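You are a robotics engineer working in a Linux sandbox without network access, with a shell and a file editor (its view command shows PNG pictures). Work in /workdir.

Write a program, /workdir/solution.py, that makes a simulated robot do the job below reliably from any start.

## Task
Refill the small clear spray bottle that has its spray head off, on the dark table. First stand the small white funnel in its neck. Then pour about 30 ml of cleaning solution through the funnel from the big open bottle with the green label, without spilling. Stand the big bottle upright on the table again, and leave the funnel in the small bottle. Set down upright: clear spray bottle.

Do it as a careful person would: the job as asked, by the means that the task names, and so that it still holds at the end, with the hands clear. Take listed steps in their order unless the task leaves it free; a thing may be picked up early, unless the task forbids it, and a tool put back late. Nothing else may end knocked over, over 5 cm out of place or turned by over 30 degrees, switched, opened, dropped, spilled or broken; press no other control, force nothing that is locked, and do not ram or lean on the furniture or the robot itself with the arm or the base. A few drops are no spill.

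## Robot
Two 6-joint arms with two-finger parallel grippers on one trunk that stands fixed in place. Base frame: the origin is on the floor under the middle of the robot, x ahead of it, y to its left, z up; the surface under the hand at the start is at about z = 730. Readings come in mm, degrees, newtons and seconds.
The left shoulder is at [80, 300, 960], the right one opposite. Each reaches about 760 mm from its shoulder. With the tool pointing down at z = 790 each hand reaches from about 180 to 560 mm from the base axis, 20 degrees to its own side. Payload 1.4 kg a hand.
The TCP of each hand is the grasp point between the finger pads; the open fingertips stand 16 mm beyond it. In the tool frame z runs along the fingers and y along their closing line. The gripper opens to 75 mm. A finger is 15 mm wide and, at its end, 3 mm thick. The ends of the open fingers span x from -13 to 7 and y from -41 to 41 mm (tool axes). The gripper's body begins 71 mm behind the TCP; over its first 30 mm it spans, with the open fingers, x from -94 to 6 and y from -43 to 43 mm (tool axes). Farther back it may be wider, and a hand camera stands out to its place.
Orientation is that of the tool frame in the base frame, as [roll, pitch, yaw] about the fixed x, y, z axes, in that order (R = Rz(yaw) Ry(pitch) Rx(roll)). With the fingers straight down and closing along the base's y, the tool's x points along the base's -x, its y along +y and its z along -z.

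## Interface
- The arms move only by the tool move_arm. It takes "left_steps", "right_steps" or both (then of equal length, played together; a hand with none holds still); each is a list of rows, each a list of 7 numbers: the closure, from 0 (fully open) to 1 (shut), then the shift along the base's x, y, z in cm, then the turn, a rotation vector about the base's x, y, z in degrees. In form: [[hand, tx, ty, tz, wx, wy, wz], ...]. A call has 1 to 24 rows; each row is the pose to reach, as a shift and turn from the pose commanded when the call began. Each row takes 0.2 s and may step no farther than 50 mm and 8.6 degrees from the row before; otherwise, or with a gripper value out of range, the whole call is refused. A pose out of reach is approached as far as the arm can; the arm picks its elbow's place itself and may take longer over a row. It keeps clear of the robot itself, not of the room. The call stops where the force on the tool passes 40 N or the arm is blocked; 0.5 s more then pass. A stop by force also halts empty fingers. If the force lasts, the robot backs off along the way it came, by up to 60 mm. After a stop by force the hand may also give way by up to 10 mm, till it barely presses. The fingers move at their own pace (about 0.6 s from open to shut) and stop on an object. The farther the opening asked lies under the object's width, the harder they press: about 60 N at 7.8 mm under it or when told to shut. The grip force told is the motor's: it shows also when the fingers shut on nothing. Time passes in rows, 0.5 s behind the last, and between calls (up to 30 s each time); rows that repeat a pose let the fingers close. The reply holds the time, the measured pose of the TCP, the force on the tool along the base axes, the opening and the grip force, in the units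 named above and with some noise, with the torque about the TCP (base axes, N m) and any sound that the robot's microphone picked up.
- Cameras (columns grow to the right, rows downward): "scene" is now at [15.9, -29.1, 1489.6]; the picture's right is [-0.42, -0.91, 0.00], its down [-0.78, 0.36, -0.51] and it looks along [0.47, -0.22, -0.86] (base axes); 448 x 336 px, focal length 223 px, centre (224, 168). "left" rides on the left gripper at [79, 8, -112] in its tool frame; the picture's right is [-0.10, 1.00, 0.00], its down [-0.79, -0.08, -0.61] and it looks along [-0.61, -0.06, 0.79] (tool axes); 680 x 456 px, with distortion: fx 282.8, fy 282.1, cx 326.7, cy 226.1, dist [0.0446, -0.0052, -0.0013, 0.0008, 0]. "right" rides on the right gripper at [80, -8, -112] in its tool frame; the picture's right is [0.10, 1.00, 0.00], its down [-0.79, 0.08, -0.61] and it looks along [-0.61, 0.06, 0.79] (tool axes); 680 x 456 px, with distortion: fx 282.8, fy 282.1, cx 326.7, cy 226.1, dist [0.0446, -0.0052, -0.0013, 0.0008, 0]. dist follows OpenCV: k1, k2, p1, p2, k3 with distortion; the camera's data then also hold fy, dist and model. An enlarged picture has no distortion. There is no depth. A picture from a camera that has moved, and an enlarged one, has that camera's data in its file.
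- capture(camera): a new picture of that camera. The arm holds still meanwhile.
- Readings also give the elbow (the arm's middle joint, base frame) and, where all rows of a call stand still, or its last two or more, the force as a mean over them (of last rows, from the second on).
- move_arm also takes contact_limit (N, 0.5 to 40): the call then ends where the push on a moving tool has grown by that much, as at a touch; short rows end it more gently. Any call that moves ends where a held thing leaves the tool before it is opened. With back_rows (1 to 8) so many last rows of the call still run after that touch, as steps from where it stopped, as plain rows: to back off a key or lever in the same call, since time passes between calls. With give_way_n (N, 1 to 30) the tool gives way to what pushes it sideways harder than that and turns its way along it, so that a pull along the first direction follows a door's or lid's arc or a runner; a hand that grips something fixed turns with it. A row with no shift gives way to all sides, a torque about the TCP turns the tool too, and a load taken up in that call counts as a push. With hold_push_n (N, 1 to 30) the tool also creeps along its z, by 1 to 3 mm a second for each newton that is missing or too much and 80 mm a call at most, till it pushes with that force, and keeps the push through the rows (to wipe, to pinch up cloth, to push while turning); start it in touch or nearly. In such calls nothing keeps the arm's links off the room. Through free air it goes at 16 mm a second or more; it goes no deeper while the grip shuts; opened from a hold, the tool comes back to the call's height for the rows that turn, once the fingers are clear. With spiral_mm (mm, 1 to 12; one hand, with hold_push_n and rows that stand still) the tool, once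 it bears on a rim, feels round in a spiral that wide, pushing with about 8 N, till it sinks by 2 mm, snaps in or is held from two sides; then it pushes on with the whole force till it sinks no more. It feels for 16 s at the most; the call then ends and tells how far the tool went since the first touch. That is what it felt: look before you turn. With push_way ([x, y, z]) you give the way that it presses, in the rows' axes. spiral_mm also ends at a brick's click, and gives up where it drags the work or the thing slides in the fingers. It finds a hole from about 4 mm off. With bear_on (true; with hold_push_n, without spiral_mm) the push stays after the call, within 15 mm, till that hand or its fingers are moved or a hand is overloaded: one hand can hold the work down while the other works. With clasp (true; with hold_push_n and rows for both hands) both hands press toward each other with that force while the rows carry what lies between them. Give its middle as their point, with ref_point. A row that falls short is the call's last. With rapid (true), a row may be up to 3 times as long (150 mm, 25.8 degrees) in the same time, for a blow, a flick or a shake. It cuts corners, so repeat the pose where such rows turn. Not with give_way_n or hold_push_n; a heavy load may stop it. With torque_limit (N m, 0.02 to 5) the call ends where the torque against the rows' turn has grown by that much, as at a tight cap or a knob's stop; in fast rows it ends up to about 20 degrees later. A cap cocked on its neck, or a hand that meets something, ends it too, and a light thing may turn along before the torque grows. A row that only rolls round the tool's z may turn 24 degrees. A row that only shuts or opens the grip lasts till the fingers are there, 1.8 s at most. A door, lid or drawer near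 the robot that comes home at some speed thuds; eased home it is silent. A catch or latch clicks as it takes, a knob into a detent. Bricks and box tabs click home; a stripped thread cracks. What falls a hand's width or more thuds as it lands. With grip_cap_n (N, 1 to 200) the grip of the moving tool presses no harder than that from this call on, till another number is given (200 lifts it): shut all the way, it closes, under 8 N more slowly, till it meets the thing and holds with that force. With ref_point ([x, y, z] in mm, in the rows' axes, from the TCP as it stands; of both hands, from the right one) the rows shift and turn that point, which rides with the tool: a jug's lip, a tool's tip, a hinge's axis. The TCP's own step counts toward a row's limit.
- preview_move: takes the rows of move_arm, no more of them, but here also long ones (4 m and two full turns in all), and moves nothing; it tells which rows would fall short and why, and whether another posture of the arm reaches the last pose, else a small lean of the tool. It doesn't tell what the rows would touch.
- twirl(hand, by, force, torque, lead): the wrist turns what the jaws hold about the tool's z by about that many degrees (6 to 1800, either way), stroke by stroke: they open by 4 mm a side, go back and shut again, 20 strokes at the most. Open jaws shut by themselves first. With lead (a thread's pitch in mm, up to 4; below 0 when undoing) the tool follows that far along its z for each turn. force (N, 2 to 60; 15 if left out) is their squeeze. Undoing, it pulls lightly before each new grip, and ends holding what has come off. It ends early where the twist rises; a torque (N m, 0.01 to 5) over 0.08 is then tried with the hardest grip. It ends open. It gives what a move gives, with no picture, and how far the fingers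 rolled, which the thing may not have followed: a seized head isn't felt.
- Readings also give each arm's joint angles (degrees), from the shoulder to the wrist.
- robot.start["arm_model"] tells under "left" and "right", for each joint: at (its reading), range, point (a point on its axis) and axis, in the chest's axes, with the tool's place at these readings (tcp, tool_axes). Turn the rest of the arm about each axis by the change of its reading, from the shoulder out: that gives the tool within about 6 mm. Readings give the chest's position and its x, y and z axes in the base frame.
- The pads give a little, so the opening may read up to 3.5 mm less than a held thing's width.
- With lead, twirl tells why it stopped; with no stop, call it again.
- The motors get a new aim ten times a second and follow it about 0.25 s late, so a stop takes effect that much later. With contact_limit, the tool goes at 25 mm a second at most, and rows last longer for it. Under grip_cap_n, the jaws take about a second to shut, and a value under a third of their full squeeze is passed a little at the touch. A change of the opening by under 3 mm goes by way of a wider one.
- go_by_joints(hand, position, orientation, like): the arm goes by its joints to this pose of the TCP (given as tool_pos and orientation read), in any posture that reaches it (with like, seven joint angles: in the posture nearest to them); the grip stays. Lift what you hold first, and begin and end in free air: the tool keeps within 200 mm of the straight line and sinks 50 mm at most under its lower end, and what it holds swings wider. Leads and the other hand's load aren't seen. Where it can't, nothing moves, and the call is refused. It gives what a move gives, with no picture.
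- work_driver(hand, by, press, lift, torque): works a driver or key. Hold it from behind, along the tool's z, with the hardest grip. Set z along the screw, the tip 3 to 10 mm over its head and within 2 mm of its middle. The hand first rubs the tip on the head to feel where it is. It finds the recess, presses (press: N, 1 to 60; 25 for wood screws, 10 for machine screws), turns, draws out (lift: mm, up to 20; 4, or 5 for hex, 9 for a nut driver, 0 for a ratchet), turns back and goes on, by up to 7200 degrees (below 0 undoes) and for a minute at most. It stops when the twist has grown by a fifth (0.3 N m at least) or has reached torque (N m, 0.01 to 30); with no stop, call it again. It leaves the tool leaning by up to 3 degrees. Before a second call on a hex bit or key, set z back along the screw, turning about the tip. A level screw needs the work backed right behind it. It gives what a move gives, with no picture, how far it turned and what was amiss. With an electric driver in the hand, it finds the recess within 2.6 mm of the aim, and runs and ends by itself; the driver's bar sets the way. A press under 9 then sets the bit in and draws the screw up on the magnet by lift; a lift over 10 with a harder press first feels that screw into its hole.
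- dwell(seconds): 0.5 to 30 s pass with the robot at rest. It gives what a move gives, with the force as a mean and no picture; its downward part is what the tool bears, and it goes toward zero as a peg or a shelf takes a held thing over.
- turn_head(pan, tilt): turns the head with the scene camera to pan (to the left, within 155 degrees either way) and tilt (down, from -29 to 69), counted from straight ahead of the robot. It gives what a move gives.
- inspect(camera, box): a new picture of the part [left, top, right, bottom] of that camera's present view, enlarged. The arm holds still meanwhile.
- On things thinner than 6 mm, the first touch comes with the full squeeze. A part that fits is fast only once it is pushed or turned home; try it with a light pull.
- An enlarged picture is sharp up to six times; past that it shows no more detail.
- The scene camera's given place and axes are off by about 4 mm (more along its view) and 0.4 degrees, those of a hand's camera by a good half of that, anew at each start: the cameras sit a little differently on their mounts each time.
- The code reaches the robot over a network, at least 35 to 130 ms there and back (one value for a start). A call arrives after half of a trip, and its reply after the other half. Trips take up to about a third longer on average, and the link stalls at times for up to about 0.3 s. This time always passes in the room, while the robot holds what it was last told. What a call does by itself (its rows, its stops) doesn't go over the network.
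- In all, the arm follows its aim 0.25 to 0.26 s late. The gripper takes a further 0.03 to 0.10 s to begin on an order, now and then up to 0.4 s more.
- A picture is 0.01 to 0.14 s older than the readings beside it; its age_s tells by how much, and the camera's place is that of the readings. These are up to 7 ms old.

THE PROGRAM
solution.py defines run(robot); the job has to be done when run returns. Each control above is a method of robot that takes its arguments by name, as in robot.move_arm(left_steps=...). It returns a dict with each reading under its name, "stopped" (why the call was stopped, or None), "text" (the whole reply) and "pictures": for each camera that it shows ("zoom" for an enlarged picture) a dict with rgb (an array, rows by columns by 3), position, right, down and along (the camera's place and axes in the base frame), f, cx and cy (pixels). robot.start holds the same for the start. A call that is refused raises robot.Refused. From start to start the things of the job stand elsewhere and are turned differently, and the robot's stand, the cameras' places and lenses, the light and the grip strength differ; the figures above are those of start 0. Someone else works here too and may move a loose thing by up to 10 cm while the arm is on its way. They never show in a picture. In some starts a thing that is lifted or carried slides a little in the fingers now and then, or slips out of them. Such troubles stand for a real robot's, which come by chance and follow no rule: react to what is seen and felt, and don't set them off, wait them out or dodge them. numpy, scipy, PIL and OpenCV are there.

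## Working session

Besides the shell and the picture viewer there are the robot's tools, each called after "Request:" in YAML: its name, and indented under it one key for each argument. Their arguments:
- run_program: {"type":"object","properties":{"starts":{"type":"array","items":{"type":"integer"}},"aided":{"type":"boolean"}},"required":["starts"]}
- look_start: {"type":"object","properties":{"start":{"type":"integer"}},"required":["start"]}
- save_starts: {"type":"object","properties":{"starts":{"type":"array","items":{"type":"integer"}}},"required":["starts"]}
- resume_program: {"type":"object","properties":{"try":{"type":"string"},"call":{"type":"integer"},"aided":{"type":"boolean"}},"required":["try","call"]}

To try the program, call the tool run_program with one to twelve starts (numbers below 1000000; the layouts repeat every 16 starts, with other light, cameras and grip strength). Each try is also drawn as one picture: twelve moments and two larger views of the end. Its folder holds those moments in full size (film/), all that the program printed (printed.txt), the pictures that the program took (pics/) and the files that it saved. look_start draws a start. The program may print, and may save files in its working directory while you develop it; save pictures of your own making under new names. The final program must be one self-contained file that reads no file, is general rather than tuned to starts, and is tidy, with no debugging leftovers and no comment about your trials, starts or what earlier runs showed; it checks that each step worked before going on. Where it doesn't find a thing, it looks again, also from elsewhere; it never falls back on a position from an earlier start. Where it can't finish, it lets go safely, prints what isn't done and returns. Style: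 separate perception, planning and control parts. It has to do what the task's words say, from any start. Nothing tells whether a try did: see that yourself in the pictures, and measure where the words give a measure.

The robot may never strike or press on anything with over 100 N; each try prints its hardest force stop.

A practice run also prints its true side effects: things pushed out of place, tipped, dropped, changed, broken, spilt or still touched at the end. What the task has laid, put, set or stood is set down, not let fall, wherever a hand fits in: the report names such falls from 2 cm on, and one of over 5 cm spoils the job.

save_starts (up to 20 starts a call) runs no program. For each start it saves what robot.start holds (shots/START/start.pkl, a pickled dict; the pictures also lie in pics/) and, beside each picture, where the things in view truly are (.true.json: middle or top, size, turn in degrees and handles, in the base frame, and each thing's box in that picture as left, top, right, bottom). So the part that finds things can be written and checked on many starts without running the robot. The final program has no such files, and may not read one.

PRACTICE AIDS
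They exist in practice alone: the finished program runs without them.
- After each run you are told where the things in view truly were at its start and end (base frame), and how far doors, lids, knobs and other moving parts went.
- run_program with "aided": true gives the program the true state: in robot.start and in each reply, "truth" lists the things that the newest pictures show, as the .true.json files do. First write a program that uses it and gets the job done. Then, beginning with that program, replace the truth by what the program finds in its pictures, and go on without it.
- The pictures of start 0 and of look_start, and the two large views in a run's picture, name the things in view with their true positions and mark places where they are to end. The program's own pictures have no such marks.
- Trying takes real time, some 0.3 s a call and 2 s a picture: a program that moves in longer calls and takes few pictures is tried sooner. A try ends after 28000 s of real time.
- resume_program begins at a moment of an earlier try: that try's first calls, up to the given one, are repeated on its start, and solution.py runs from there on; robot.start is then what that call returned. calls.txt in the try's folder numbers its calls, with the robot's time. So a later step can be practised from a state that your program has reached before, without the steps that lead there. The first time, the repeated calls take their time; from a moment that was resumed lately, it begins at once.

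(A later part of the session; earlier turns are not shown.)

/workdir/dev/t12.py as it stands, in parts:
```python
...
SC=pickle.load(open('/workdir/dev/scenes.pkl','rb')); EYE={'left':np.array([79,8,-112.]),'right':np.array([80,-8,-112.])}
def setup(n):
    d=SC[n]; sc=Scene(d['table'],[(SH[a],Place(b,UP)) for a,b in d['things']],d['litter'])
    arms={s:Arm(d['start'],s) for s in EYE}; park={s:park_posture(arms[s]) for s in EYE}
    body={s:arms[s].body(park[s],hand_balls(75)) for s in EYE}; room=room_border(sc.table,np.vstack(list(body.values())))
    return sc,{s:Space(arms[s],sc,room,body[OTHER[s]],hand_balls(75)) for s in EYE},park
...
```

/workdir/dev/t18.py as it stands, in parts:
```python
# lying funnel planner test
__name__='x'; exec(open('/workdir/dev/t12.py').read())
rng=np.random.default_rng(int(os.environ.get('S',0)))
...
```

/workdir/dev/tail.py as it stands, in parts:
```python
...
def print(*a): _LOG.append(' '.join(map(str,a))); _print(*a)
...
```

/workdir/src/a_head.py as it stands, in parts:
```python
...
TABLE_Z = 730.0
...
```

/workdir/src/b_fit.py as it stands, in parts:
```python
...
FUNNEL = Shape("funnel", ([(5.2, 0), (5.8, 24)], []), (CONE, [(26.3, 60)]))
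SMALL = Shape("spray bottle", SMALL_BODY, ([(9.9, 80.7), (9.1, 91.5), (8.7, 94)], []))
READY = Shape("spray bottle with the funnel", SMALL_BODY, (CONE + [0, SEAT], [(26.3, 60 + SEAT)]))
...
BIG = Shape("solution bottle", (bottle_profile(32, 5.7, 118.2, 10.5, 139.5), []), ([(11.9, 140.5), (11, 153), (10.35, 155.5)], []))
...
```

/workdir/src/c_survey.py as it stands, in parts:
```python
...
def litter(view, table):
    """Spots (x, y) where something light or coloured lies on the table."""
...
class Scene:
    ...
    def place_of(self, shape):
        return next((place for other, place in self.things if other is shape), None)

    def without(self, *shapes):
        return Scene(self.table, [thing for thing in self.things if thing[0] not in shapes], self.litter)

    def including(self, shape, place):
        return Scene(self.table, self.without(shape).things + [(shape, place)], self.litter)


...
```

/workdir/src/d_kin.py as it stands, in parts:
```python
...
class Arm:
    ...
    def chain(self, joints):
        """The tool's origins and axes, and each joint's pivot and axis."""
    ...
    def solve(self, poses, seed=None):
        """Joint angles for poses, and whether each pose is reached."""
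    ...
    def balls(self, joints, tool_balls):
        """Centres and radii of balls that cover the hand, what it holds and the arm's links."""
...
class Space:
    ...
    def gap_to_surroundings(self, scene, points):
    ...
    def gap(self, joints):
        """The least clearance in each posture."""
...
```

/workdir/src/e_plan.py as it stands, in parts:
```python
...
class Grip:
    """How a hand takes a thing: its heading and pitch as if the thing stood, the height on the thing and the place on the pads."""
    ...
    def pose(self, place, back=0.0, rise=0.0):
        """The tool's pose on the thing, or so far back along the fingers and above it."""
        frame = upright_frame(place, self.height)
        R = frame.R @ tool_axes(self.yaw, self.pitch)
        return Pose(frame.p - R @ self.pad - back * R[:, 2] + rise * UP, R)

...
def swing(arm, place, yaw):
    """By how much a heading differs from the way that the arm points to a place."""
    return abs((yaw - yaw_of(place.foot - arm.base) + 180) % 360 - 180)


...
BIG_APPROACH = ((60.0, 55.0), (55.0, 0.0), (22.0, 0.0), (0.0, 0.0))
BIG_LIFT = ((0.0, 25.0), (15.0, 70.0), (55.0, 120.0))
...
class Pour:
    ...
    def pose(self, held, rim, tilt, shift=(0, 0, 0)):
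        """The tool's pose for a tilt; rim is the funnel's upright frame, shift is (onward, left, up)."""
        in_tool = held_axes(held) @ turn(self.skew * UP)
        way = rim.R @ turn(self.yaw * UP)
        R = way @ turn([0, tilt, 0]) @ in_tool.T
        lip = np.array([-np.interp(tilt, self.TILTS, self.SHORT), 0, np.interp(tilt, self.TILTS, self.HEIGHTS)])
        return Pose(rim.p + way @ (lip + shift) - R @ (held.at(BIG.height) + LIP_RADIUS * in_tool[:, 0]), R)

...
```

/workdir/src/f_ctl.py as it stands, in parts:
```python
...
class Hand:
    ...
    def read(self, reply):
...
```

```bash
cd /workdir && ls runs/ | tail -8; cat runs/027_start59/log.txt | cut -c1-260 | head -70
```

```text
022_start57
024_start45
025_start45
026_start54
027_start50
027_start59
027_start70
027_start73
  6.3 #10 f32 v2 survey [('spray bottle', [562.0, -87.0]), ('solution bottle', [753.0, -236.0]), ('capped bottle', [625.0, -237.0]), ('capped bottle', [683.0, -229.0]), ('funnel', [587.0, 32.0])]
  6.3 #10 f32 v2 plan ['right', '25 Grip(yaw=(30), pitch=55, height=57.0, pad=(-4, 0, 0))', '28 30']
 39.3 #11 f32 v2 travel right [ 292.  -296.2 1128.8] lag [-0.1 -0.4 -0.2  0.7  0.2 -0.1]
 39.3 #12 f33 v3 calibrate True [  78.6   -6.7 -113.4] s1.00 m0.98
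 44.7 #13 f33 v3 travel right [545.2   8.8 893.6] lag [ 0.  -0.4  0.1 -0.4  0.   0.1]
 44.7 #14 f35 v4 sight right funnel [589.7  44.6 736.3] [-0.7 -0.9] s1.00 m0.96 F[588, 36, 760] t0
Trouble: the funnel isn't where it was.
 54.0 #19 f39 v6 travel right [ 225.6 -294.5 1089.4] lag [ 0.1  0.   0.2 -0.2 -0.2 -0.3]
 55.1 #27 f71 v8 survey [('spray bottle', [563.0, -87.0]), ('solution bottle', [753.0, -236.0]), ('funnel', [710.0, -20.0]), ('capped bottle', [625.0, -237.0]), ('capped bottle', [683.0, -229.0])]
 55.1 #27 f71 v8 plan None
 55.1 #27 f71 v8 plan ['left', '1 Grip(yaw=np.float64(337.11183291086945), pitch=110, height=57.0, pad=(-4, 0, 5))', '11 (array([-194.4,    9.4,    0. ]), (0))']
 87.9 #28 f71 v8 travel left [ 293.   294.6 1128.8] lag [ 0.2 -0.1 -0.3  0.6  0.1 -0. ]
 87.9 #29 f72 v9 calibrate True [  79.3    7.7 -113.4] s1.00 m1.00
 94.3 #31 f72 v9 travel left [599.2  28.  849.5] lag [-0.1 -0.3  0.   0.3  0.2  0. ]
 94.3 #32 f74 v10 sight left funnel [708.7 -14.1 713.7] [-48.1  20.3] s1.00 m1.00 F[684, -6, 746] t69
 96.8 #34 f76 v11 sight left funnel [713.8 -12.3 715.5] [-47.3  20.6] s1.00 m1.00 F[684, -6, 746] t69
 98.7 #35 f76 v11    go err [ 1.9 -1.7  6.9] [-0.3 -0.7  0.1]
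 98.7 #36 f78 v12 sight left funnel [714.9 -13.1 714.5] [-45.5  19.9] s1.00 m0.84 F[684, -6, 746] t69
Trouble: the left arm can't reach [664.   9. 744.].
101.6 #37 f78 v12    go err [ -2.1   1.1 -10.3] [ 0.3  0.9 -0.1]
107.8 #39 f78 v12 travel left [ 225.2  295.9 1088.9] lag [-0.4 -0.1  0.3 -0.2 -0.1 -0.3]
108.9 #47 f113 v14 survey [('spray bottle', [563.0, -87.0]), ('funnel', [710.0, -20.0]), ('solution bottle', [753.0, -236.0]), ('capped bottle', [625.0, -237.0]), ('capped bottle', [683.0, -229.0])]
108.9 #47 f113 v14 plan None
108.9 #47 f113 v14 plan ['left', '-4 Grip(yaw=np.float64(337.1654196238947), pitch=110, height=57.0, pad=(-4, 0, 5))', '11 (array([-194.4,    9.3,    0. ]), (0))']
146.0 #49 f113 v14 travel left [597.8  28.4 844.5] lag [-0.1  0.1  0.1  0.4  0.   0.2]
146.0 #50 f115 v15 sight left funnel [709.4 -14.1 714.1] [-48.3  20.5] s1.00 m1.00 F[684, -6, 746] t69
148.5 #52 f117 v16 sight left funnel [714.3 -11.5 715.5] [-47.6  20.2] s1.00 m1.00 F[684, -6, 746] t69
150.6 #54 f119 v17 sight left funnel [715.2 -11.2 713.3] [-46.1  18.7] s1.00 m0.88 F[684, -6, 746] t69
Trouble: the left arm can't reach [664.  10. 743.].
153.4 #55 f119 v17    go err [ -2.4   1.8 -11.2] [ 0.5  1.1 -0.1]
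160.4 #57 f119 v17 travel left [ 223.9  292.7 1092.5] lag [ 0.7  0.4 -0.9  0.8 -0.   0.5]
161.5 #65 f150 v19 survey [('spray bottle', [563.0, -87.0]), ('funnel', [710.0, -20.0]), ('solution bottle', [753.0, -236.0]), ('capped bottle', [625.0, -237.0]), ('capped bottle', [683.0, -229.0])]
161.5 #65 f150 v19 plan None
161.5 #65 f150 v19 plan ['left', '-4 Grip(yaw=np.float64(337.2195148541247), pitch=110, height=57.0, pad=(-4, 0, 5))', '11 (array([-194.4,    9.3,    0. ]), (0))']
198.6 #67 f150 v19 travel left [597.7  28.4 843. ] lag [-0.1  0.4 -0.4  1.   0.1  0.3]
198.6 #68 f152 v20 sight left funnel [709.4 -14.1 714.4] [-48.4  20.4] s1.00 m1.00 F[684, -6, 746] t69
200.9 #70 f154 v21 sight left funnel [714.3 -11.7 715.5] [-47.5  20.2] s1.00 m1.00 F[684, -6, 746] t69
202.9 #72 f156 v22 sight left funnel [717.4 -12.2 718.3] [-48.   19.4] s1.00 m0.86 F[684, -6, 746] t69
204.5 #74 f158 v23 sight left funnel [710.4 -12.1 703.7] [-47.5  19.4] s0.77 m0.88 F[684, -6, 746] t69
205.8 #75 f158 v23    go err [ 4.2 -1.   5.8] [-0.6 -0.9 -0. ]
205.8 #76 f160 v24 sight left funnel [717.9 -14.5 715.8] [-47.3  17.3] s0.83 m0.56 F[684, -6, 746] t69
Trouble: the left arm can't reach [665.   5. 744.].
209.0 #77 f160 v24    go err [-10.4   5.4 -21.6] [0.5 2.3 0.6]
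216.0 #79 f160 v24 travel left [ 225.4  296.3 1088.3] lag [-0.6  0.4  0.1  0.1 -0.4 -0.8]
217.1 #87 f192 v26 survey [('spray bottle', [563.0, -87.0]), ('funnel', [710.0, -20.0]), ('solution bottle', [753.0, -236.0]), ('capped bottle', [624.0, -237.0]), ('capped bottle', [683.0, -229.0])]
217.1 #87 f192 v26 plan None
217.1 #87 f192 v26 plan ['left', '-4 Grip(yaw=np.float64(337.2259652502936), pitch=110, height=57.0, pad=(-4, 0, 5))', '11 (array([-194.4,    9.3,    0. ]), (0))']
254.2 #89 f192 v26 travel left [597.7  27.1 844.9] lag [-0.   0.3 -0.5  1.  -0.1  0. ]
254.2 #90 f194 v27 sight left funnel [709.  -14.4 714.2] [-48.3  20.5] s1.00 m1.00 F[684, -6, 746] t69
256.6 #92 f196 v28 sight left funnel [714.3 -11.7 715.6] [-47.5  20.3] s1.00 m1.00 F[684, -6, 746] t69
258.6 #94 f198 v29 sight left funnel [715.3 -11.9 713.8] [-45.9  19.1] s1.00 m0.88 F[684, -6, 746] t69
Trouble: the left arm can't reach [664.  10. 743.].
261.6 #95 f198 v29    go err [ -3.    1.3 -14.4] [ 0.9  1.7 -0.3]
268.5 #97 f198 v29 travel left [ 225.2  294.8 1090.7] lag [-0.3  0.8 -0.8  0.7 -0.5 -0.4]
269.7 #105 f231 v31 survey [('spray bottle', [562.0, -87.0]), ('solution bottle', [753.0, -236.0]), ('funnel', [710.0, -20.0]), ('capped bottle', [625.0, -237.0]), ('capped bottle', [683.0, -229.0])]
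269.7 #105 f231 v31 plan None
269.7 #105 f231 v31 plan ['left', '-4 Grip(yaw=np.float64(337.2082098043684), pitch=110, height=57.0, pad=(-4, 0, 5))', '11 (array([-194.4,    9.3,    0. ]), (0))']
306.8 #107 f231 v31 travel left [598.7  27.7 843.2] lag [-0.1  0.6 -0.6  0.9  0.1  0.1]
306.8 #108 f233 v32 sight left funnel [709.3 -13.6 714.1] [-48.4  20.3] s1.00 m1.00 F[684, -6, 746] t69
309.2 #110 f235 v33 sight left funnel [714.3 -11.5 715.6] [-47.5  20.2] s1.00 m1.00 F[684, -6, 746] t69
311.1 #112 f237 v34 sight left funnel [716.1 -11.5 715.8] [-48.   19.5] s1.00 m0.87 F[684, -6, 746] t69
312.5 #114 f239 v35 sight left funnel [719.1 -15.7 717.2] [-48.   19.4] s1.00 m0.95 F[684, -6, 746] t69
314.3 #116 f241 v36 sight left funnel [713.9 -11.8 706.2] [-49.1  17. ] s0.78 m0.87 F[684, -6, 746] t69
Trouble: the left arm was held up: it lags behind.
Trouble: row 1 steps farther than a row can; nothing moved.
Trouble: row 1 steps farther than a row can; nothing moved.
Trouble: row 1 steps farther than a row can; nothing moved.
Trouble: row 1 steps farther than a row can; nothing moved.
Trouble: row 1 steps farther than a row can; nothing moved.
Trouble: row 1 steps farther than a row can; nothing moved.
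```

```bash
cd /workdir && cat dev/jr.py; grep -n "level\|rim\|Done\|plan" runs/027_start70/log.txt | cut -c1-200; echo; grep -n "level\|rim\|Done\|plan" runs/027_start73/log.txt | cut -c1-200
```

```text
# jr.py run:start side t0 t1 : commanded and reached joints per call
exec(open('/workdir/dev/vis.py').read())
L=loadlog(sys.argv[1]); s=sys.argv[2]; arm=Arm(L['start'],s); print(arm.limits.T)
def P(r): return Pose(np.array(r[s+'_tool_pos']),Rotation.from_euler('xyz',r[s+'_orientation'],degrees=True).as_matrix())
aim=P(L['start']); np.set_printoptions(precision=1)
for i,(n,k,r) in enumerate(L['calls']):
    if n=='move_arm' and s+'_steps' in k:
        row=k[s+'_steps'][-1]; aim=Pose(aim.p+10*np.array(row[1:4]),turn(row[4:])@aim.R)
        q=np.array(r[s+'_joint angles'])[JOINTS]; c=arm.solve([aim],q)[0][0]
        if float(sys.argv[3])<r['t']<float(sys.argv[4]): print(i+1,'%.0f'%r['t'],len(k[s+'_steps']),'q',q,'cmd-q',c-q,'p',P(r).p,'aim-p',aim.p-P(r).p,'F',np.array(r[s+'_wrist_force']),r['stopped'] or '')
2:  6.3 #13 f25 v2 plan ['right', '24 Grip(yaw=(60), pitch=80, height=57.0, pad=(-4, 0, 0))', '27 0']
43: 79.8 #72 f119 v24 plan ['right', '20 Grip(yaw=(10), pitch=33, height=100, pad=(-3, 0, 0))', '20 Pour(yaw=(90), skew=15)', '27 (array([237.4, 161.1, 967.2]),)']
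59:143.6 #102 f170 v37 rim [ 245.  -218.5  857.3] [1.4 1.7] F[242, -213, 828] t2 centre-rim [ -2.7 -88.2  30.1]
61:145.7 #106 f176 v40 level 0.0 B[239, -305, 882] t73
62:146.8 #108 f176 v41 level 0.0 B[242, -304, 882] t73
63:148.2 #110 f176 v42 level 0.0 B[242, -303, 882] t74
64:149.5 #112 f176 v43 level 0.0 B[242, -303, 882] t75
65:150.9 #114 f176 v44 level 0.0 B[241, -303, 881] t76
66:152.2 #116 f176 v45 level 0.0 B[241, -303, 881] t77
67:153.4 #118 f176 v46 level 0.0 B[241, -303, 882] t78
68:154.5 #120 f176 v47 level 0.0 B[241, -303, 882] t79
69:155.7 #122 f176 v48 level 0.0 B[242, -303, 882] t80
70:157.0 #124 f176 v49 level 8.0 B[242, -302, 882] t81
71:158.2 #126 f176 v50 level 11.0 B[242, -303, 882] t81
72:159.4 #128 f176 v51 level 17.5 B[242, -303, 883] t82
73:160.5 #130 f176 v52 level 22.5 B[241, -304, 884] t82
74:161.7 #132 f176 v53 level 26.75 B[242, -304, 884] t82
75:162.9 #134 f176 v54 level 30.75 B[241, -303, 884] t83
76:164.1 #136 f176 v55 level 39.5 B[243, -303, 885] t83
77:169.2 #139 f176 v56 level 39.75 B[242, -304, 885] t74
84:Done: the funnel stands in the spray bottle, which holds about 26 ml.

2:  5.8 #13 f25 v2 plan None
3:  5.8 #13 f25 v2 plan ['right', '12 Grip(yaw=(-15), pitch=120, height=61.0, pad=(-4, 0, 0))', '25 (array([66.8, 62.4,  0. ]), 0)']
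11: 47.4 #34 f64 v8 plan None
12: 47.4 #34 f64 v8 plan ['left', '-9 Grip(yaw=np.float64(293.68377597574107), pitch=160, height=57.0, pad=(-4, 0, 5))', '17 (array([ 80.5, -11. ,   0. ]), (0))']
33:126.8 #83 f120 v23 plan ['right', '8 Grip(yaw=np.float64(113.35474105069902), pitch=55, height=57.0, pad=(-4, 0, 5))', '27 -15']
65:210.7 #135 f200 v41 plan ['right', '21 Grip(yaw=(5), pitch=25, height=78, pad=(-3, 0, 0))', '26 Pour(yaw=(-90), skew=-15)', '27 (array([160.1, -11.4, 967.2]),)']
80:269.8 #164 f236 v54 rim [ 484.3 -190.   870.5] [-5.1 -0.8] F[481, -194, 828] t1 centre-rim [-1.9 85.9 29.7]
82:271.4 #168 f242 v57 level 0.0 B[483, -109, 886] t69
83:272.7 #170 f242 v58 level 0.0 B[482, -109, 884] t70
84:273.9 #172 f242 v59 level 0.0 B[483, -109, 884] t71
85:275.2 #174 f242 v60 level 0.0 B[483, -109, 885] t72
86:276.4 #176 f242 v61 level 0.0 B[482, -108, 885] t73
87:277.6 #178 f242 v62 level 0.0 B[483, -109, 886] t74
88:278.9 #180 f242 v63 level 0.0 B[483, -109, 885] t75
89:280.1 #182 f242 v64 level 0.0 B[484, -109, 886] t76
90:281.3 #184 f242 v65 level 0.0 B[484, -109, 886] t77
91:282.6 #186 f242 v66 level 0.0 B[484, -109, 886] t79
92:283.8 #188 f242 v67 level 0.0 B[485, -109, 886] t79
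93:285.1 #190 f242 v68 level 5.0 B[485, -109, 887] t81
94:286.1 #192 f242 v69 level 12.75 B[485, -108, 889] t81
95:287.2 #194 f242 v70 level 13.5 B[485, -108, 889] t82
96:288.4 #196 f242 v71 level 21.75 B[483, -110, 888] t82
97:289.5 #198 f242 v72 level 26.5 B[484, -109, 888] t82
98:290.7 #200 f242 v73 level 29.25 B[482, -109, 888] t82
99:291.7 #202 f242 v74 level 32.0 B[485, -108, 891] t83
100:292.7 #204 f242 v75 level 36.75 B[483, -109, 890] t83
101:293.8 #206 f242 v76 level 39.75 B[484, -109, 891] t84
102:298.8 #209 f242 v77 level 44.75 B[483, -110, 887] t75
109:Done: the funnel stands in the spray bottle, which holds about 30 ml.
```

```bash
cd /workdir && ls runs/027_start70 runs/027_start70/film; python3 dev/jr.py 27:59 left 305 330; sed -n 1,30p dev/vis.py | cut -c1-220
```

```text
runs/027_start70:
calls.txt
film
film.png
log.pkl
log.txt
pics
printed.txt
solution.py

runs/027_start70/film:
00_0s.png
01_23s.png
02_41s.png
03_53s.png
04_64s.png
05_76s.png
06_115s.png
07_131s.png
08_146s.png
09_163s.png
10_197s.png
11_212s.png
[[-148.  -88.    2.  -88.    2. -118.]
 [ 173.  118.  175.   88.  178.  118.]]
107 307 13 q [27.6 49.3 77.2  5.  93.8  3.2] cmd-q [ 0.3  0.8 -0.8 -0.4  0.1  0.2] p [598.7  27.7 843.2] aim-p [ 1.4 -4.4 -3.1] F [-3.4  2.9  1.8] 
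109 309 7 q [26.7 66.2 57.  11.3 92.8  2.9] cmd-q [-0.3  0.9 -0.5 -0.1 -0.4 -0.3] p [634.6  17.5 783.1] aim-p [ 0.6  1.7 -6.8] F [-8.5  4.4  0.9] 
111 311 5 q [26.1 78.2 36.7 21.  92.   2.6] cmd-q [-0.3  0.6  0.7 -0.4 -0.3 -0.3] p [656.3  12.6 762.7] aim-p [ -2.9   3.5 -10.8] F [-14.5   5.8   2.8] 
113 312 3 q [26.4 83.9 29.  22.8 92.9  2.2] cmd-q [ 0.1  1.4 -0.3 -0.8  0.6 -0. ] p [661.6   9.3 745.6] aim-p [ -1.7   0.3 -12.3] F [-0.1 -0.5  2.2] 
115 314 5 q [26.5 90.8 16.1 28.5 93.3  2.5] cmd-q [ 0.3  1.6 -1.5  0.5  0.6  0.2] p [666.1   6.  741.2] aim-p [-3.1 -0.5 -9.4] F [ 2.1 -1.   0.6] 
117 316 5 q [27.5 82.2 31.5 14.  97.2  3. ] cmd-q [ 0.4  3.1 -0.2  5.9  0.6 -0.2] p [682.8  -3.3 771.6] aim-p [-28.4  11.5 -49.4] F [-11.4   6.5   5.9] 
import json,pickle,glob,os,sys,time
exec(''.join(open(f).read() for f in sorted(glob.glob('/workdir/src/[a-y]_*.py'))))
np.set_printoptions(suppress=True,precision=2,linewidth=200)
def loadpic(f):
    p=json.load(open(f[:-4]+'.json')); p['rgb']=cv2.imread(f)[:,:,::-1]; return p
def draw(view,items,gain=1.6,label=''):
    im=np.clip(view.rgb[:,:,::-1]*gain,0,255).astype('u1').copy()
    im[view.hidden>0]=im[view.hidden>0]//2+np.uint8([40,0,0])
    for shape,place,col in items:
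        P,N=shape.outline(view,place)
        for u in view.project(P):
            if np.abs(u).max()<3000: cv2.circle(im,(int(u[0]*16),int(u[1]*16)),14,col,-1,cv2.LINE_AA,4)
    cv2.putText(im,label,(3,14),0,0.5,(0,255,255),1)
    return im
def mont(ims,cols,w=600,out='/workdir/dev/m.png'):
    h=int(max(i.shape[0]*w/i.shape[1] for i in ims)); r=[]
    for i in ims:
        i=cv2.resize(i,(w,int(i.shape[0]*w/i.shape[1])),interpolation=cv2.INTER_AREA if i.shape[1]>w else cv2.INTER_CUBIC); r.append(np.pad(i,((0,h-i.shape[0]),(0,0),(0,0))))
    while len(r)%cols: r.append(np.zeros_like(r[0]))
    cv2.imwrite(out,np.vstack([np.hstack(r[i:i+cols]) for i in range(0,len(r),cols)]))
SH={s.name:s for s in list(globals().values()) if isinstance(s,Shape)}
def loadlog(run):
    a=str(run).split(':'); d=glob.glob(f'/workdir/runs/{int(a[0]):03d}_start'+(a[1] if a[1:] else '*'))[0]; return pickle.load(open(d+'/log.pkl','rb'))
def getview(L,i,hidden=None):
    d=L['views'][i]; R=d['R']
    v=View(dict(rgb=cv2.imdecode(d['jpg'],1)[:,:,::-1],position=d['p'],right=R[:,0],down=R[:,1],along=R[:,2],f=d['f'],cx=d['centre'][0]+.5,cy=d['centre'][1]+.5))
    v.hidden=cv2.imdecode(d['hidden'] if hidden is None else hidden,0); return v
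def fitshape(F):
    if F['shape']=='fingertips':
        s=Fingertips.__new__(Fingertips); s.points=F['tips']; s.place=Place(s.points.mean(0),UP); return s
```

```bash
cd /workdir && cat > dev/t19.py <<'EOF'
# reach margins on the big bottle
__name__='x'; exec(open('/workdir/dev/t12.py').read())
def margin(arm,q):
    piv=arm.chain(q)[2]; z=np.array(q,float).copy(); z[...,2]=13.8; pz=arm.chain(z)[2]
    return np.linalg.norm(pz[:,3]-pz[:,1],axis=1)-np.linalg.norm(piv[:,3]-piv[:,1],axis=1)
for n in [int(a) for a in sys.argv[1:]] or sorted(SC):
    sc,sp,park=setup(n); big=sc.place_of(BIG); sc=sc.without(FUNNEL,SMALL).including(READY,sc.place_of(SMALL))
    side=min(sp,key=lambda s:np.linalg.norm(big.foot-sp[s].arm.base)); S=replace(sp[side],scene=sc.without(BIG))
    o=[]
    for pitch,h in ((33,74),(25,78),(18,88),(33,100),(25,100),(17,100),(17,108),(10,110),(5,112)):
        gs=[Grip(y,pitch,h,(-3,0,0)) for y in np.arange(-180,180,5) if swing(S.arm,big,y)<90]
        best=(-99,)
        for G in gs:
            q,ok=S.arm.solve([G.pose(big,*s) for s in BIG_APPROACH+BIG_LIFT])
            if not ok.all(): continue
            m=margin(S.arm,q).min(); gp=S.gap(q).min()
            if min(gp,0.8*m)>best[0]: best=(min(gp,0.8*m),G.yaw,m,gp)
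        o.append('%d/%d:'%(pitch,h)+('y%d m%.0f g%.0f'%best[1:] if best[1:] else '-'))
    print(n,side,big.foot[:2].round(),' | '.join(o),flush=True)
EOF
python3 dev/t19.py 2 4 11 14 15 1 6 7 10
```

```text
2 right [ 783. -278.] 33/74:- | 25/78:y0 m13 g22 | 18/88:y15 m23 g14 | 33/100:- | 25/100:y0 m12 g44 | 17/100:y0 m30 g24 | 17/108:y0 m30 g32 | 10/110:y5 m41 g17 | 5/112:y0 m45 g8
4 right [ 784. -276.] 33/74:- | 25/78:y0 m12 g15 | 18/88:y15 m22 g14 | 33/100:- | 25/100:y0 m11 g15 | 17/100:y5 m29 g24 | 17/108:y5 m30 g32 | 10/110:y5 m40 g17 | 5/112:y0 m45 g8
11 right [ 757. -228.] 33/74:y15 m12 g-6 | 25/78:y-20 m18 g-12 | 18/88:y-25 m24 g-11 | 33/100:y20 m6 g7 | 25/100:y-20 m17 g8 | 17/100:y-20 m34 g-0 | 17/108:y-20 m34 g8 | 10/110:y-20 m44 g0 | 5/112:y-20 m48 g-5
14 right [ 734. -208.] 33/74:y-20 m14 g24 | 25/78:y-20 m35 g22 | 18/88:y-20 m48 g14 | 33/100:y15 m30 g10 | 25/100:y-20 m33 g24 | 17/100:y-25 m42 g24 | 17/108:y-25 m42 g32 | 10/110:y-30 m42 g17 | 5/112:y15 m86 g8
15 right [ 740. -265.] 33/74:y-20 m20 g19 | 25/78:y-25 m34 g22 | 18/88:y-20 m55 g14 | 33/100:y0 m31 g28 | 25/100:y-25 m33 g28 | 17/100:y-25 m50 g24 | 17/108:y-30 m41 g32 | 10/110:y-35 m41 g17 | 5/112:y-15 m77 g8
1 right [ 684. -279.] 33/74:y45 m35 g19 | 25/78:y50 m43 g19 | 18/88:y45 m73 g14 | 33/100:y40 m40 g32 | 25/100:y45 m54 g27 | 17/100:y45 m75 g20 | 17/108:y45 m75 g22 | 10/110:y-55 m41 g17 | 5/112:y40 m100 g8
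6 right [ 672. -206.] 33/74:y15 m94 g39 | 25/78:y10 m117 g22 | 18/88:y10 m132 g14 | 33/100:y25 m85 g65 | 25/100:y15 m115 g44 | 17/100:y10 m134 g24 | 17/108:y15 m133 g32 | 10/110:y-45 m62 g17 | 5/112:y10 m148 g8
7 right [ 686. -240.] 33/74:y40 m53 g39 | 25/78:y35 m82 g22 | 18/88:y30 m104 g14 | 33/100:y30 m65 g49 | 25/100:y40 m72 g44 | 17/100:y35 m98 g24 | 17/108:y35 m98 g32 | 10/110:y-45 m61 g17 | 5/112:y25 m126 g8
10 right [ 700. -277.] 33/74:y25 m60 g24 | 25/78:y25 m81 g16 | 18/88:y25 m95 g13 | 33/100:y25 m57 g33 | 25/100:y25 m80 g25 | 17/100:y25 m98 g14 | 17/108:y25 m98 g18 | 10/110:y25 m107 g11 | 5/112:y25 m111 g8
```

```bash
cd /workdir && cat runs/027_start50/log.txt | cut -c1-200 | sed -n 28,70p
```

```text
 60.0 #47 f71 v17 tip [ 0.4 -1.7  0.5] a-0.5 small [419.8 -85.2 728.3] [2.6 2.4] s0.96 m0.91 S[422, -76, 777] t0
 61.8 #49 f73 v18 held [-3.8  0.2 -0.7] [-20.5   0.2 -53.5] s0.74 m0.91 open 50.0 9.8 | at [424.8 -81.6 850.7] t3.5 F[422, -78, 853] t1
 61.8 #49 f75 v18 tip [-0.5 -2.2 -1.4] a-1.5 small [419.9 -84.7 728.2] [2.5 2.4] s0.96 m0.91 S[422, -76, 777] t0
 63.4 #51 f77 v19 held [-3.9  0.2 -0.6] [-20.4   0.1 -53.5] s0.74 m0.92 open 50.0 9.3 | at [424.7 -81.1 848. ] t3.6 F[422, -78, 850] t1
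 63.4 #51 f79 v19 tip [-0.1 -1.8 -4.2] a-1.0 small [419.4 -84.3 728.4] [2.6 2.4] s0.96 m0.92 S[422, -76, 777] t0
 65.1 #53 f81 v20 held [-3.8  0.2 -0.7] [-20.5   0.2 -53.5] s0.74 m0.88 open 50.0 9.6 | at [424.7 -80.8 842.2] t3.5 F[422, -78, 844] t1
 65.1 #53 f83 v20 tip [-0.4 -1.9 -9.9] a-1.3 small [419.9 -83.7 728.2] [2.6 2.4] s0.96 m0.93 S[422, -76, 777] t0
 66.9 #55 f85 v21 held [-3.8  0.2 -0.6] [-20.5   0.4 -53.5] s0.74 m0.84 open 50.0 9.6 | at [425.4 -79.8 834.9] t3.5 F[423, -77, 837] t1
 66.9 #55 f87 v21 tip [  0.7  -0.9 -17.3] a0.2 small [419.9 -83.5 728.5] [2.6 2.4] s0.93 m0.91 S[422, -76, 777] t0
 68.6 #57 f89 v22 held [-4.   0.2 -0.3] [-20.5   0.2 -53.5] s0.74 m0.85 open 50.0 9.5 | at [424.9 -79.5 826.9] t3.5 F[422, -77, 830] t1
 68.6 #57 f91 v22 tip [  0.2  -0.3 -25.3] a-0.0 small [420.4 -83.2 728.4] [2.5 2.4] s0.88 m0.91 S[422, -76, 777] t0
 78.1 #61 f91 v22 travel right [ 226.5 -295.7 1092.7] lag [ 0.4  0.3 -0.7  0.   0.8  0.5]
 79.2 #72 f120 v24 survey [('solution bottle', [770.0, -283.0]), ('capped bottle', [524.0, -156.0]), ('capped bottle', [579.0, -147.0]), ('spray bottle with the funnel', [415.0, -81.0])]
 79.2 #72 f120 v24 plan ['right', '21 Grip(yaw=(0), pitch=25, height=78, pad=(-3, 0, 0))', '26 Pour(yaw=(-60), skew=-15)', '29 (array([516.8, 300.3, 913.6]),)']
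102.9 #74 f120 v24 travel left [474.7 175.5 877.3] lag [ 0.  -0.5  0.5 -0.3  0.2  0.2]
102.9 #75 f124 v25 sight left spray bottle with the funnel [426.  -77.3 735.1] [0.5 0.2] s1.00 m0.86 (rigid 0.82 cone 0.81 body 0.86) S[422, -76, 777] t0
107.9 #76 f124 v25 travel right [ 619.4 -284.2  904.9] lag [-0.2  0.2 -0.6  0.9 -0.1 -0.1]
107.9 #77 f126 v26 sight right solution bottle [ 774.9 -279.1  712.1] [3.1 2.2] s1.00 m0.63 B[780, -278, 808] t0
111.1 #79 f128 v27 sight right solution bottle [ 783.8 -283.7  716.8] [1.7 3.1] s0.67 m0.66 B[780, -278, 808] t0
113.2 #81 f130 v28 sight right solution bottle [ 780.6 -283.4  717.2] [3.7 2.9] s1.00 m0.64 B[780, -278, 808] t0
115.4 #83 f132 v29 sight right solution bottle [ 782.1 -282.1  718.9] [3.6 2.9] s0.95 m0.71 B[780, -278, 808] t0
117.9 #84 f132 v29    go err [ -8.9  -1.2 -26.8] [-0.3  2.9 -0.1]
117.9 #86 f136 v31 sight right solution bottle [ 759.  -282.1  715. ] [9.  3.2] s0.44 m0.70 B[780, -278, 808] t0
119.9 #88 f138 v32 sight right solution bottle [ 770.5 -280.8  726.7] [4.5 2.8] s0.70 m0.61 B[780, -278, 808] t0
121.9 #89 f138 v32    go err [10.3 -1.5 34. ] [ 0.1 -4.  -0.5]
121.9 #91 f142 v34 sight right solution bottle [ 797.8 -284.2  696.4] [0.3 3.1] s0.58 m0.60 B[780, -278, 808] t0
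Trouble: the right arm can't reach [ 797. -280.  772.].
132.3 #94 f142 v34 travel right [ 222.4 -295.  1090.3] lag [-0.2  0.  -0.3  0.8 -0.2  0.3]
139.3 #96 f142 v34 travel left [ 224.   295.3 1090.2] lag [ 0.3 -0.4  0.2 -0.   0.5  0.5]
140.4 #107 f171 v36 survey [('solution bottle', [770.0, -283.0]), ('capped bottle', [524.0, -156.0]), ('spray bottle with the funnel', [415.0, -81.0]), ('capped bottle', [579.0, -147.0])]
140.4 #107 f171 v36 plan ['right', '21 Grip(yaw=(20), pitch=25, height=78, pad=(-3, 0, 0))', '26 Pour(yaw=(-60), skew=-15)', '28 (array([414.7, 313.8, 913.6]),)']
161.9 #109 f171 v36 travel left [405.7 177.9 903. ] lag [-0.  -0.1  0.4 -0.2  0.2  0.2]
161.9 #110 f175 v37 sight left spray bottle with the funnel [424.3 -76.6 735.8] [0.5 1.2] s1.00 m0.89 (rigid 0.82 cone 0.89 body 0.83) S[422, -76, 777] t0
167.0 #111 f175 v37 travel right [ 626.6 -334.3  904.8] lag [ 0.1  0.2 -0.8  1.5  0.5  0.3]
167.0 #112 f177 v38 sight right solution bottle [ 774.6 -277.4  712.9] [2.3 2. ] s1.00 m0.76 B[780, -278, 808] t0
170.2 #114 f179 v39 sight right solution bottle [ 778.5 -280.7  716.8] [4.1 3.3] s0.68 m0.70 B[780, -278, 808] t0
172.3 #116 f181 v40 sight right solution bottle [ 782.3 -278.4  717.7] [2.6 2.9] s1.00 m0.83 B[780, -278, 808] t0
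174.3 #118 f183 v41 sight right solution bottle [ 784.6 -278.1  719.1] [2.8 2.7] s0.95 m0.77 B[780, -278, 808] t0
Trouble: the right arm can't reach [ 787. -275.  794.].
184.2 #121 f183 v41 travel right [ 223.9 -294.4 1086.4] lag [ 0.5 -0.2  0.8 -0.2  0.3  0.3]
191.0 #123 f183 v41 travel left [ 224.9  296.1 1091. ] lag [-0.3 -0.3 -0.  -0.1 -0.  -0.2]
192.1 #134 f212 v43 survey [('solution bottle', [770.0, -283.0]), ('capped bottle', [524.0, -156.0]), ('capped bottle', [579.0, -147.0]), ('spray bottle with the funnel', [415.0, -81.0])]
192.1 #134 f212 v43 plan ['right', '13 Grip(yaw=(0), pitch=25, height=78, pad=(-3, 0, 0))', '26 Pour(yaw=(-60), skew=-15)', '25 (array([414.7, 407.7, 947.9]),)']
```

```bash
cd /workdir && cat > dev/t20.py <<'EOF'
__name__='x'; src=open('/workdir/dev/t19.py').read(); exec(src[:src.index('for n in [int')])
n=int(sys.argv[1]); sc,sp,park=setup(n); big=sc.place_of(BIG); print([(a.name,b.foot[:2].round()) for a,b in sc.things]); print(sc.litter[np.linalg.norm(sc.litter-big.foot[:2],axis=1)<250].tolist())
sc=sc.without(FUNNEL,SMALL).including(READY,sc.place_of(SMALL)); S=replace(sp['right'],scene=sc.without(BIG))
for pitch,h in ((25,100),(25,110),(17,108),(17,112),(10,112)):
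  for y in (-35,-30,-25,-20,-15,15,20,25,30,35,40):
    G=Grip(y,pitch,h,(-3,0,0)); q,ok=S.arm.solve([G.pose(big,*s) for s in BIG_APPROACH+BIG_LIFT])
    if not ok.all(): continue
    c,r=S.arm.balls(q,S.hand); gg=np.minimum(S.gap_to_surroundings(S.scene,c),c[...,2]-TABLE_Z)-r
    i,j=np.unravel_index(gg.argmin(),gg.shape)
    print(pitch,h,y,'m',margin(S.arm,q).round().astype(int),'gap',gg.min(1).round().astype(int),'ball',S.hand[j] if j<len(S.hand) else 'link%d'%(j-len(S.hand)),'at',c[i,j].round())
EOF
python3 dev/t20.py 11
```

```text
[('solution bottle', array([ 757., -228.])), ('spray bottle', array([565., -80.])), ('funnel', array([589.,  39.])), ('capped bottle', array([ 629., -230.])), ('capped bottle', array([ 686., -222.]))]
[[532.0, -308.0], [532.0, -294.0], [546.0, -308.0], [546.0, -294.0], [560.0, -308.0], [560.0, -294.0], [574.0, -294.0], [588.0, -294.0], [602.0, -294.0], [616.0, -280.0], [742.0, -84.0], [742.0, -70.0], [756.0, -84.0], [756.0, -70.0], [770.0, -84.0], [770.0, -70.0]]
25 100 -30 m [28 33 14  1  0  2  9] gap [ 8  2  3  5 25 37 64] ball [  86.    0. -120.   26.] at [ 587. -130.  823.]
25 100 -25 m [42 47 25 10  9 12 22] gap [18  4  6  8 22 39 68] ball [  0.5  -40.75  -3.     5.5 ] at [ 690. -242.  851.]
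25 100 -20 m [53 58 34 18 17 21 33] gap [32  8 11 10 11 30 76] ball [  0.5  -40.75  -3.     5.5 ] at [ 692. -248.  851.]
25 100 -15 m [63 67 42 24 23 29 42] gap [48 13 14  0  0 22 85] ball [  86.    0. -120.   26.] at [ 615. -190.  800.]
25 100 15 m [78 82 53 34 33 40 57] gap [51  4  6 -3 -3 20 92] ball [  86.    0. -120.   26.] at [ 615. -266.  825.]
25 100 20 m [73 77 49 31 30 36 52] gap [55  2  2  4  7 27 97] ball [ -3.5  45.5 -32.    9.5] at [ 695. -202.  853.]
25 100 25 m [66 70 44 26 25 31 45] gap [54 -1  1  0 18 36 98] ball [ 0.5 39.5 10.   5.5] at [ 702. -210.  846.]
25 100 30 m [57 61 37 20 19 24 37] gap [54 -3 -1 -2 20 45 87] ball [ 0.5 39.5 10.   5.5] at [ 700. -215.  846.]
25 100 35 m [46 51 28 13 12 16 26] gap [54 -3 -5 -2 18 55 72] ball [ -0.75  42.75 -17.     6.75] at [ 702. -214.  844.]
25 100 40 m [33 38 18  4  3  6 13] gap [54 -3 -5 -4 17 57 59] ball [ -0.75  42.75 -17.     6.75] at [ 701. -219.  844.]
25 110 -25 m [39 46 24 10  8 10 18] gap [24 13 14 15 22 44 78] ball [  0.5 -39.5  10.    5.5] at [ 702. -246.  856.]
25 110 -20 m [51 57 34 17 16 19 30] gap [37 16 18 11 11 36 84] ball [  86.    0. -120.   26.] at [ 619. -178.  810.]
25 110 -15 m [61 66 41 24 22 27 39] gap [51 20 14  0  0 30 93] ball [  86.    0. -120.   26.] at [ 615. -190.  810.]
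25 110 15 m [76 81 53 34 32 38 53] gap [ 56  12  11  -3  -3  28 101] ball [  86.    0. -120.   26.] at [ 615. -266.  835.]
25 110 20 m [71 76 49 31 29 34 49] gap [ 62   9  11   7   7  34 104] ball [  86.    0. -120.   26.] at [ 619. -278.  810.]
25 110 25 m [64 69 44 26 24 29 42] gap [64  8  8  9 18 42 98] ball [ 0.5 39.5 10.   5.5] at [ 702. -210.  856.]
25 110 30 m [55 60 36 20 18 22 33] gap [64  7  6  8 29 50 87] ball [ -0.75  42.75 -17.     6.75] at [ 704. -209.  854.]
25 110 35 m [44 50 28 13 11 14 23] gap [64  7  5  5 28 60 72] ball [ -3.5  45.5 -32.    9.5] at [ 707. -208.  854.]
25 110 40 m [31 37 18  4  2  4 10] gap [56  7  5  3 26 66 59] ball [ -3.5  45.5 -32.    9.5] at [ 705. -212.  854.]
17 108 -35 m [34 37 19  6  6 10 18] gap [-7 -2  2  1 25 36 44] ball [  86.    0. -120.   26.] at [ 594. -115.  861.]
17 108 -30 m [50 52 31 17 16 22 34] gap [ 1  3  3  4 26 39 47] ball [  86.    0. -120.   26.] at [ 585. -129.  861.]
17 108 -25 m [64 66 42 26 26 33 48] gap [14  4  6  7 19 30 52] ball [  0.5  -40.75  -3.     5.5 ] at [ 688. -241.  852.]
17 108 -20 m [77 78 52 34 34 42 59] gap [29  8 10  8  8 20 61] ball [  0.5  -40.75  -3.     5.5 ] at [ 690. -247.  852.]
17 108 -15 m [87 87 60 41 41 49 69] gap [43 13 10 -3 -3 11 72] ball [  86.    0. -120.   26.] at [ 621. -192.  788.]
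17 108 15 m [103 103  72  51  51  61  85] gap [41  4  5 -6 -6  8 75] ball [  86.    0. -120.   26.] at [ 621. -265.  813.]
17 108 20 m [98 98 68 48 48 57 79] gap [48  2  2  4  5 17 80] ball [ 0.5 39.5 10.   5.5] at [ 702. -206.  848.]
17 108 25 m [90 90 62 43 43 52 72] gap [56 -1  2  1 16 27 86] ball [ 0.5 39.5 10.   5.5] at [ 700. -211.  848.]
17 108 30 m [81 81 55 37 37 45 63] gap [56 -1 -1  0 22 37 79] ball [ -0.75  42.75 -17.     6.75] at [ 702. -210.  847.]
17 108 35 m [69 70 46 29 29 36 52] gap [56 -1 -2 -1 21 48 63] ball [ -0.75  42.75 -17.     6.75] at [ 701. -215.  847.]
17 108 40 m [56 57 35 20 20 26 39] gap [46 -1 -2 -3 21 59 49] ball [ -3.5  45.5 -32.    9.5] at [ 704. -213.  848.]
17 112 -35 m [34 37 19  6  5  9 17] gap [-6 -2  5  5 28 36 48] ball [  86.    0. -120.   26.] at [ 594. -115.  865.]
17 112 -30 m [50 52 31 17 16 21 33] gap [ 2  5  6  7 30 39 51] ball [  86.    0. -120.   26.] at [ 585. -129.  865.]
17 112 -25 m [64 66 42 26 26 32 46] gap [14  8  9 11 19 32 56] ball [  0.5  -40.75  -3.     5.5 ] at [ 688. -241.  856.]
17 112 -20 m [76 77 52 34 34 41 58] gap [29 11 13  8  8 22 64] ball [  86.    0. -120.   26.] at [ 624. -180.  792.]
17 112 -15 m [86 87 60 41 41 49 68] gap [44 15 10 -3 -3 13 75] ball [  86.    0. -120.   26.] at [ 621. -192.  792.]
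17 112 15 m [102 103  72  51  51  61  83] gap [42  7  7 -6 -6 11 78] ball [  86.    0. -120.   26.] at [ 621. -265.  817.]
17 112 20 m [97 98 68 48 48 57 78] gap [49  5  6  5  5 19 83] ball [  86.    0. -120.   26.] at [ 624. -276.  792.]
17 112 25 m [90 90 62 43 43 51 71] gap [58  3  5  4 16 28 89] ball [ 0.5 39.5 10.   5.5] at [ 700. -211.  852.]
17 112 30 m [80 81 55 37 36 44 62] gap [60  3  2  4 26 38 79] ball [ -0.75  42.75 -17.     6.75] at [ 702. -210.  851.]
17 112 35 m [68 70 46 29 29 35 51] gap [60  3  2  2 25 49 63] ball [ -0.75  42.75 -17.     6.75] at [ 701. -215.  851.]
17 112 40 m [55 57 35 20 20 25 38] gap [46  3  2  0 25 60 49] ball [ -3.5  45.5 -32.    9.5] at [ 704. -213.  852.]
10 112 -35 m [50 48 29 16 17 24 38] gap [-2 -2 -1 -1 23 42 29] ball [  0.5 -39.5  10.    5.5] at [ 697. -235.  846.]
10 112 -30 m [66 64 42 26 27 36 53] gap [ 5  0  0  1 25 34 33] ball [ -3.5 -45.5 -32.    9.5] at [ 688. -241.  852.]
10 112 -25 m [80 77 53 36 37 47 67] gap [17  1  4  2 17 23 40] ball [  0.5  -40.75  -3.     5.5 ] at [ 687. -241.  849.]
10 112 -20 m [92 89 62 44 45 56 79] gap [31  5  7  2  6 12 49] ball [ -8. -30. -82.  16.] at [ 671. -229.  861.]
10 112 -15 m [103  99  70  51  52  64  89] gap [36 10  6 -6 -6  2 58] ball [  86.    0. -120.   26.] at [ 628. -194.  775.]
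10 112 15 m [120 115  83  62  63  76 105] gap [34  0 -4 -9 -9 -2 57] ball [  86.    0. -120.   26.] at [ 628. -263.  775.]
10 112 20 m [114 110  79  58  59  72 100] gap [41  0 -5 -7  2  9 62] ball [  86.    0. -120.   26.] at [ 631. -274.  775.]
10 112 25 m [106 102  73  53  54  66  92] gap [50 -2 -4 -5 13 20 69] ball [  86.    0. -120.   26.] at [ 635. -285.  775.]
10 112 30 m [96 93 65 47 48 59 83] gap [54 -2 -2 -2 21 31 74] ball [ -0.75  42.75 -17.     6.75] at [ 702. -211.  847.]
10 112 35 m [85 82 56 39 40 50 71] gap [54 -2 -3 -2 21 42 58] ball [ -0.75  42.75 -17.     6.75] at [ 700. -216.  847.]
10 112 40 m [71 69 46 30 31 40 58] gap [39 -2 -3 -4 21 53 43] ball [ -3.5  45.5 -32.    9.5] at [ 703. -214.  848.]
```

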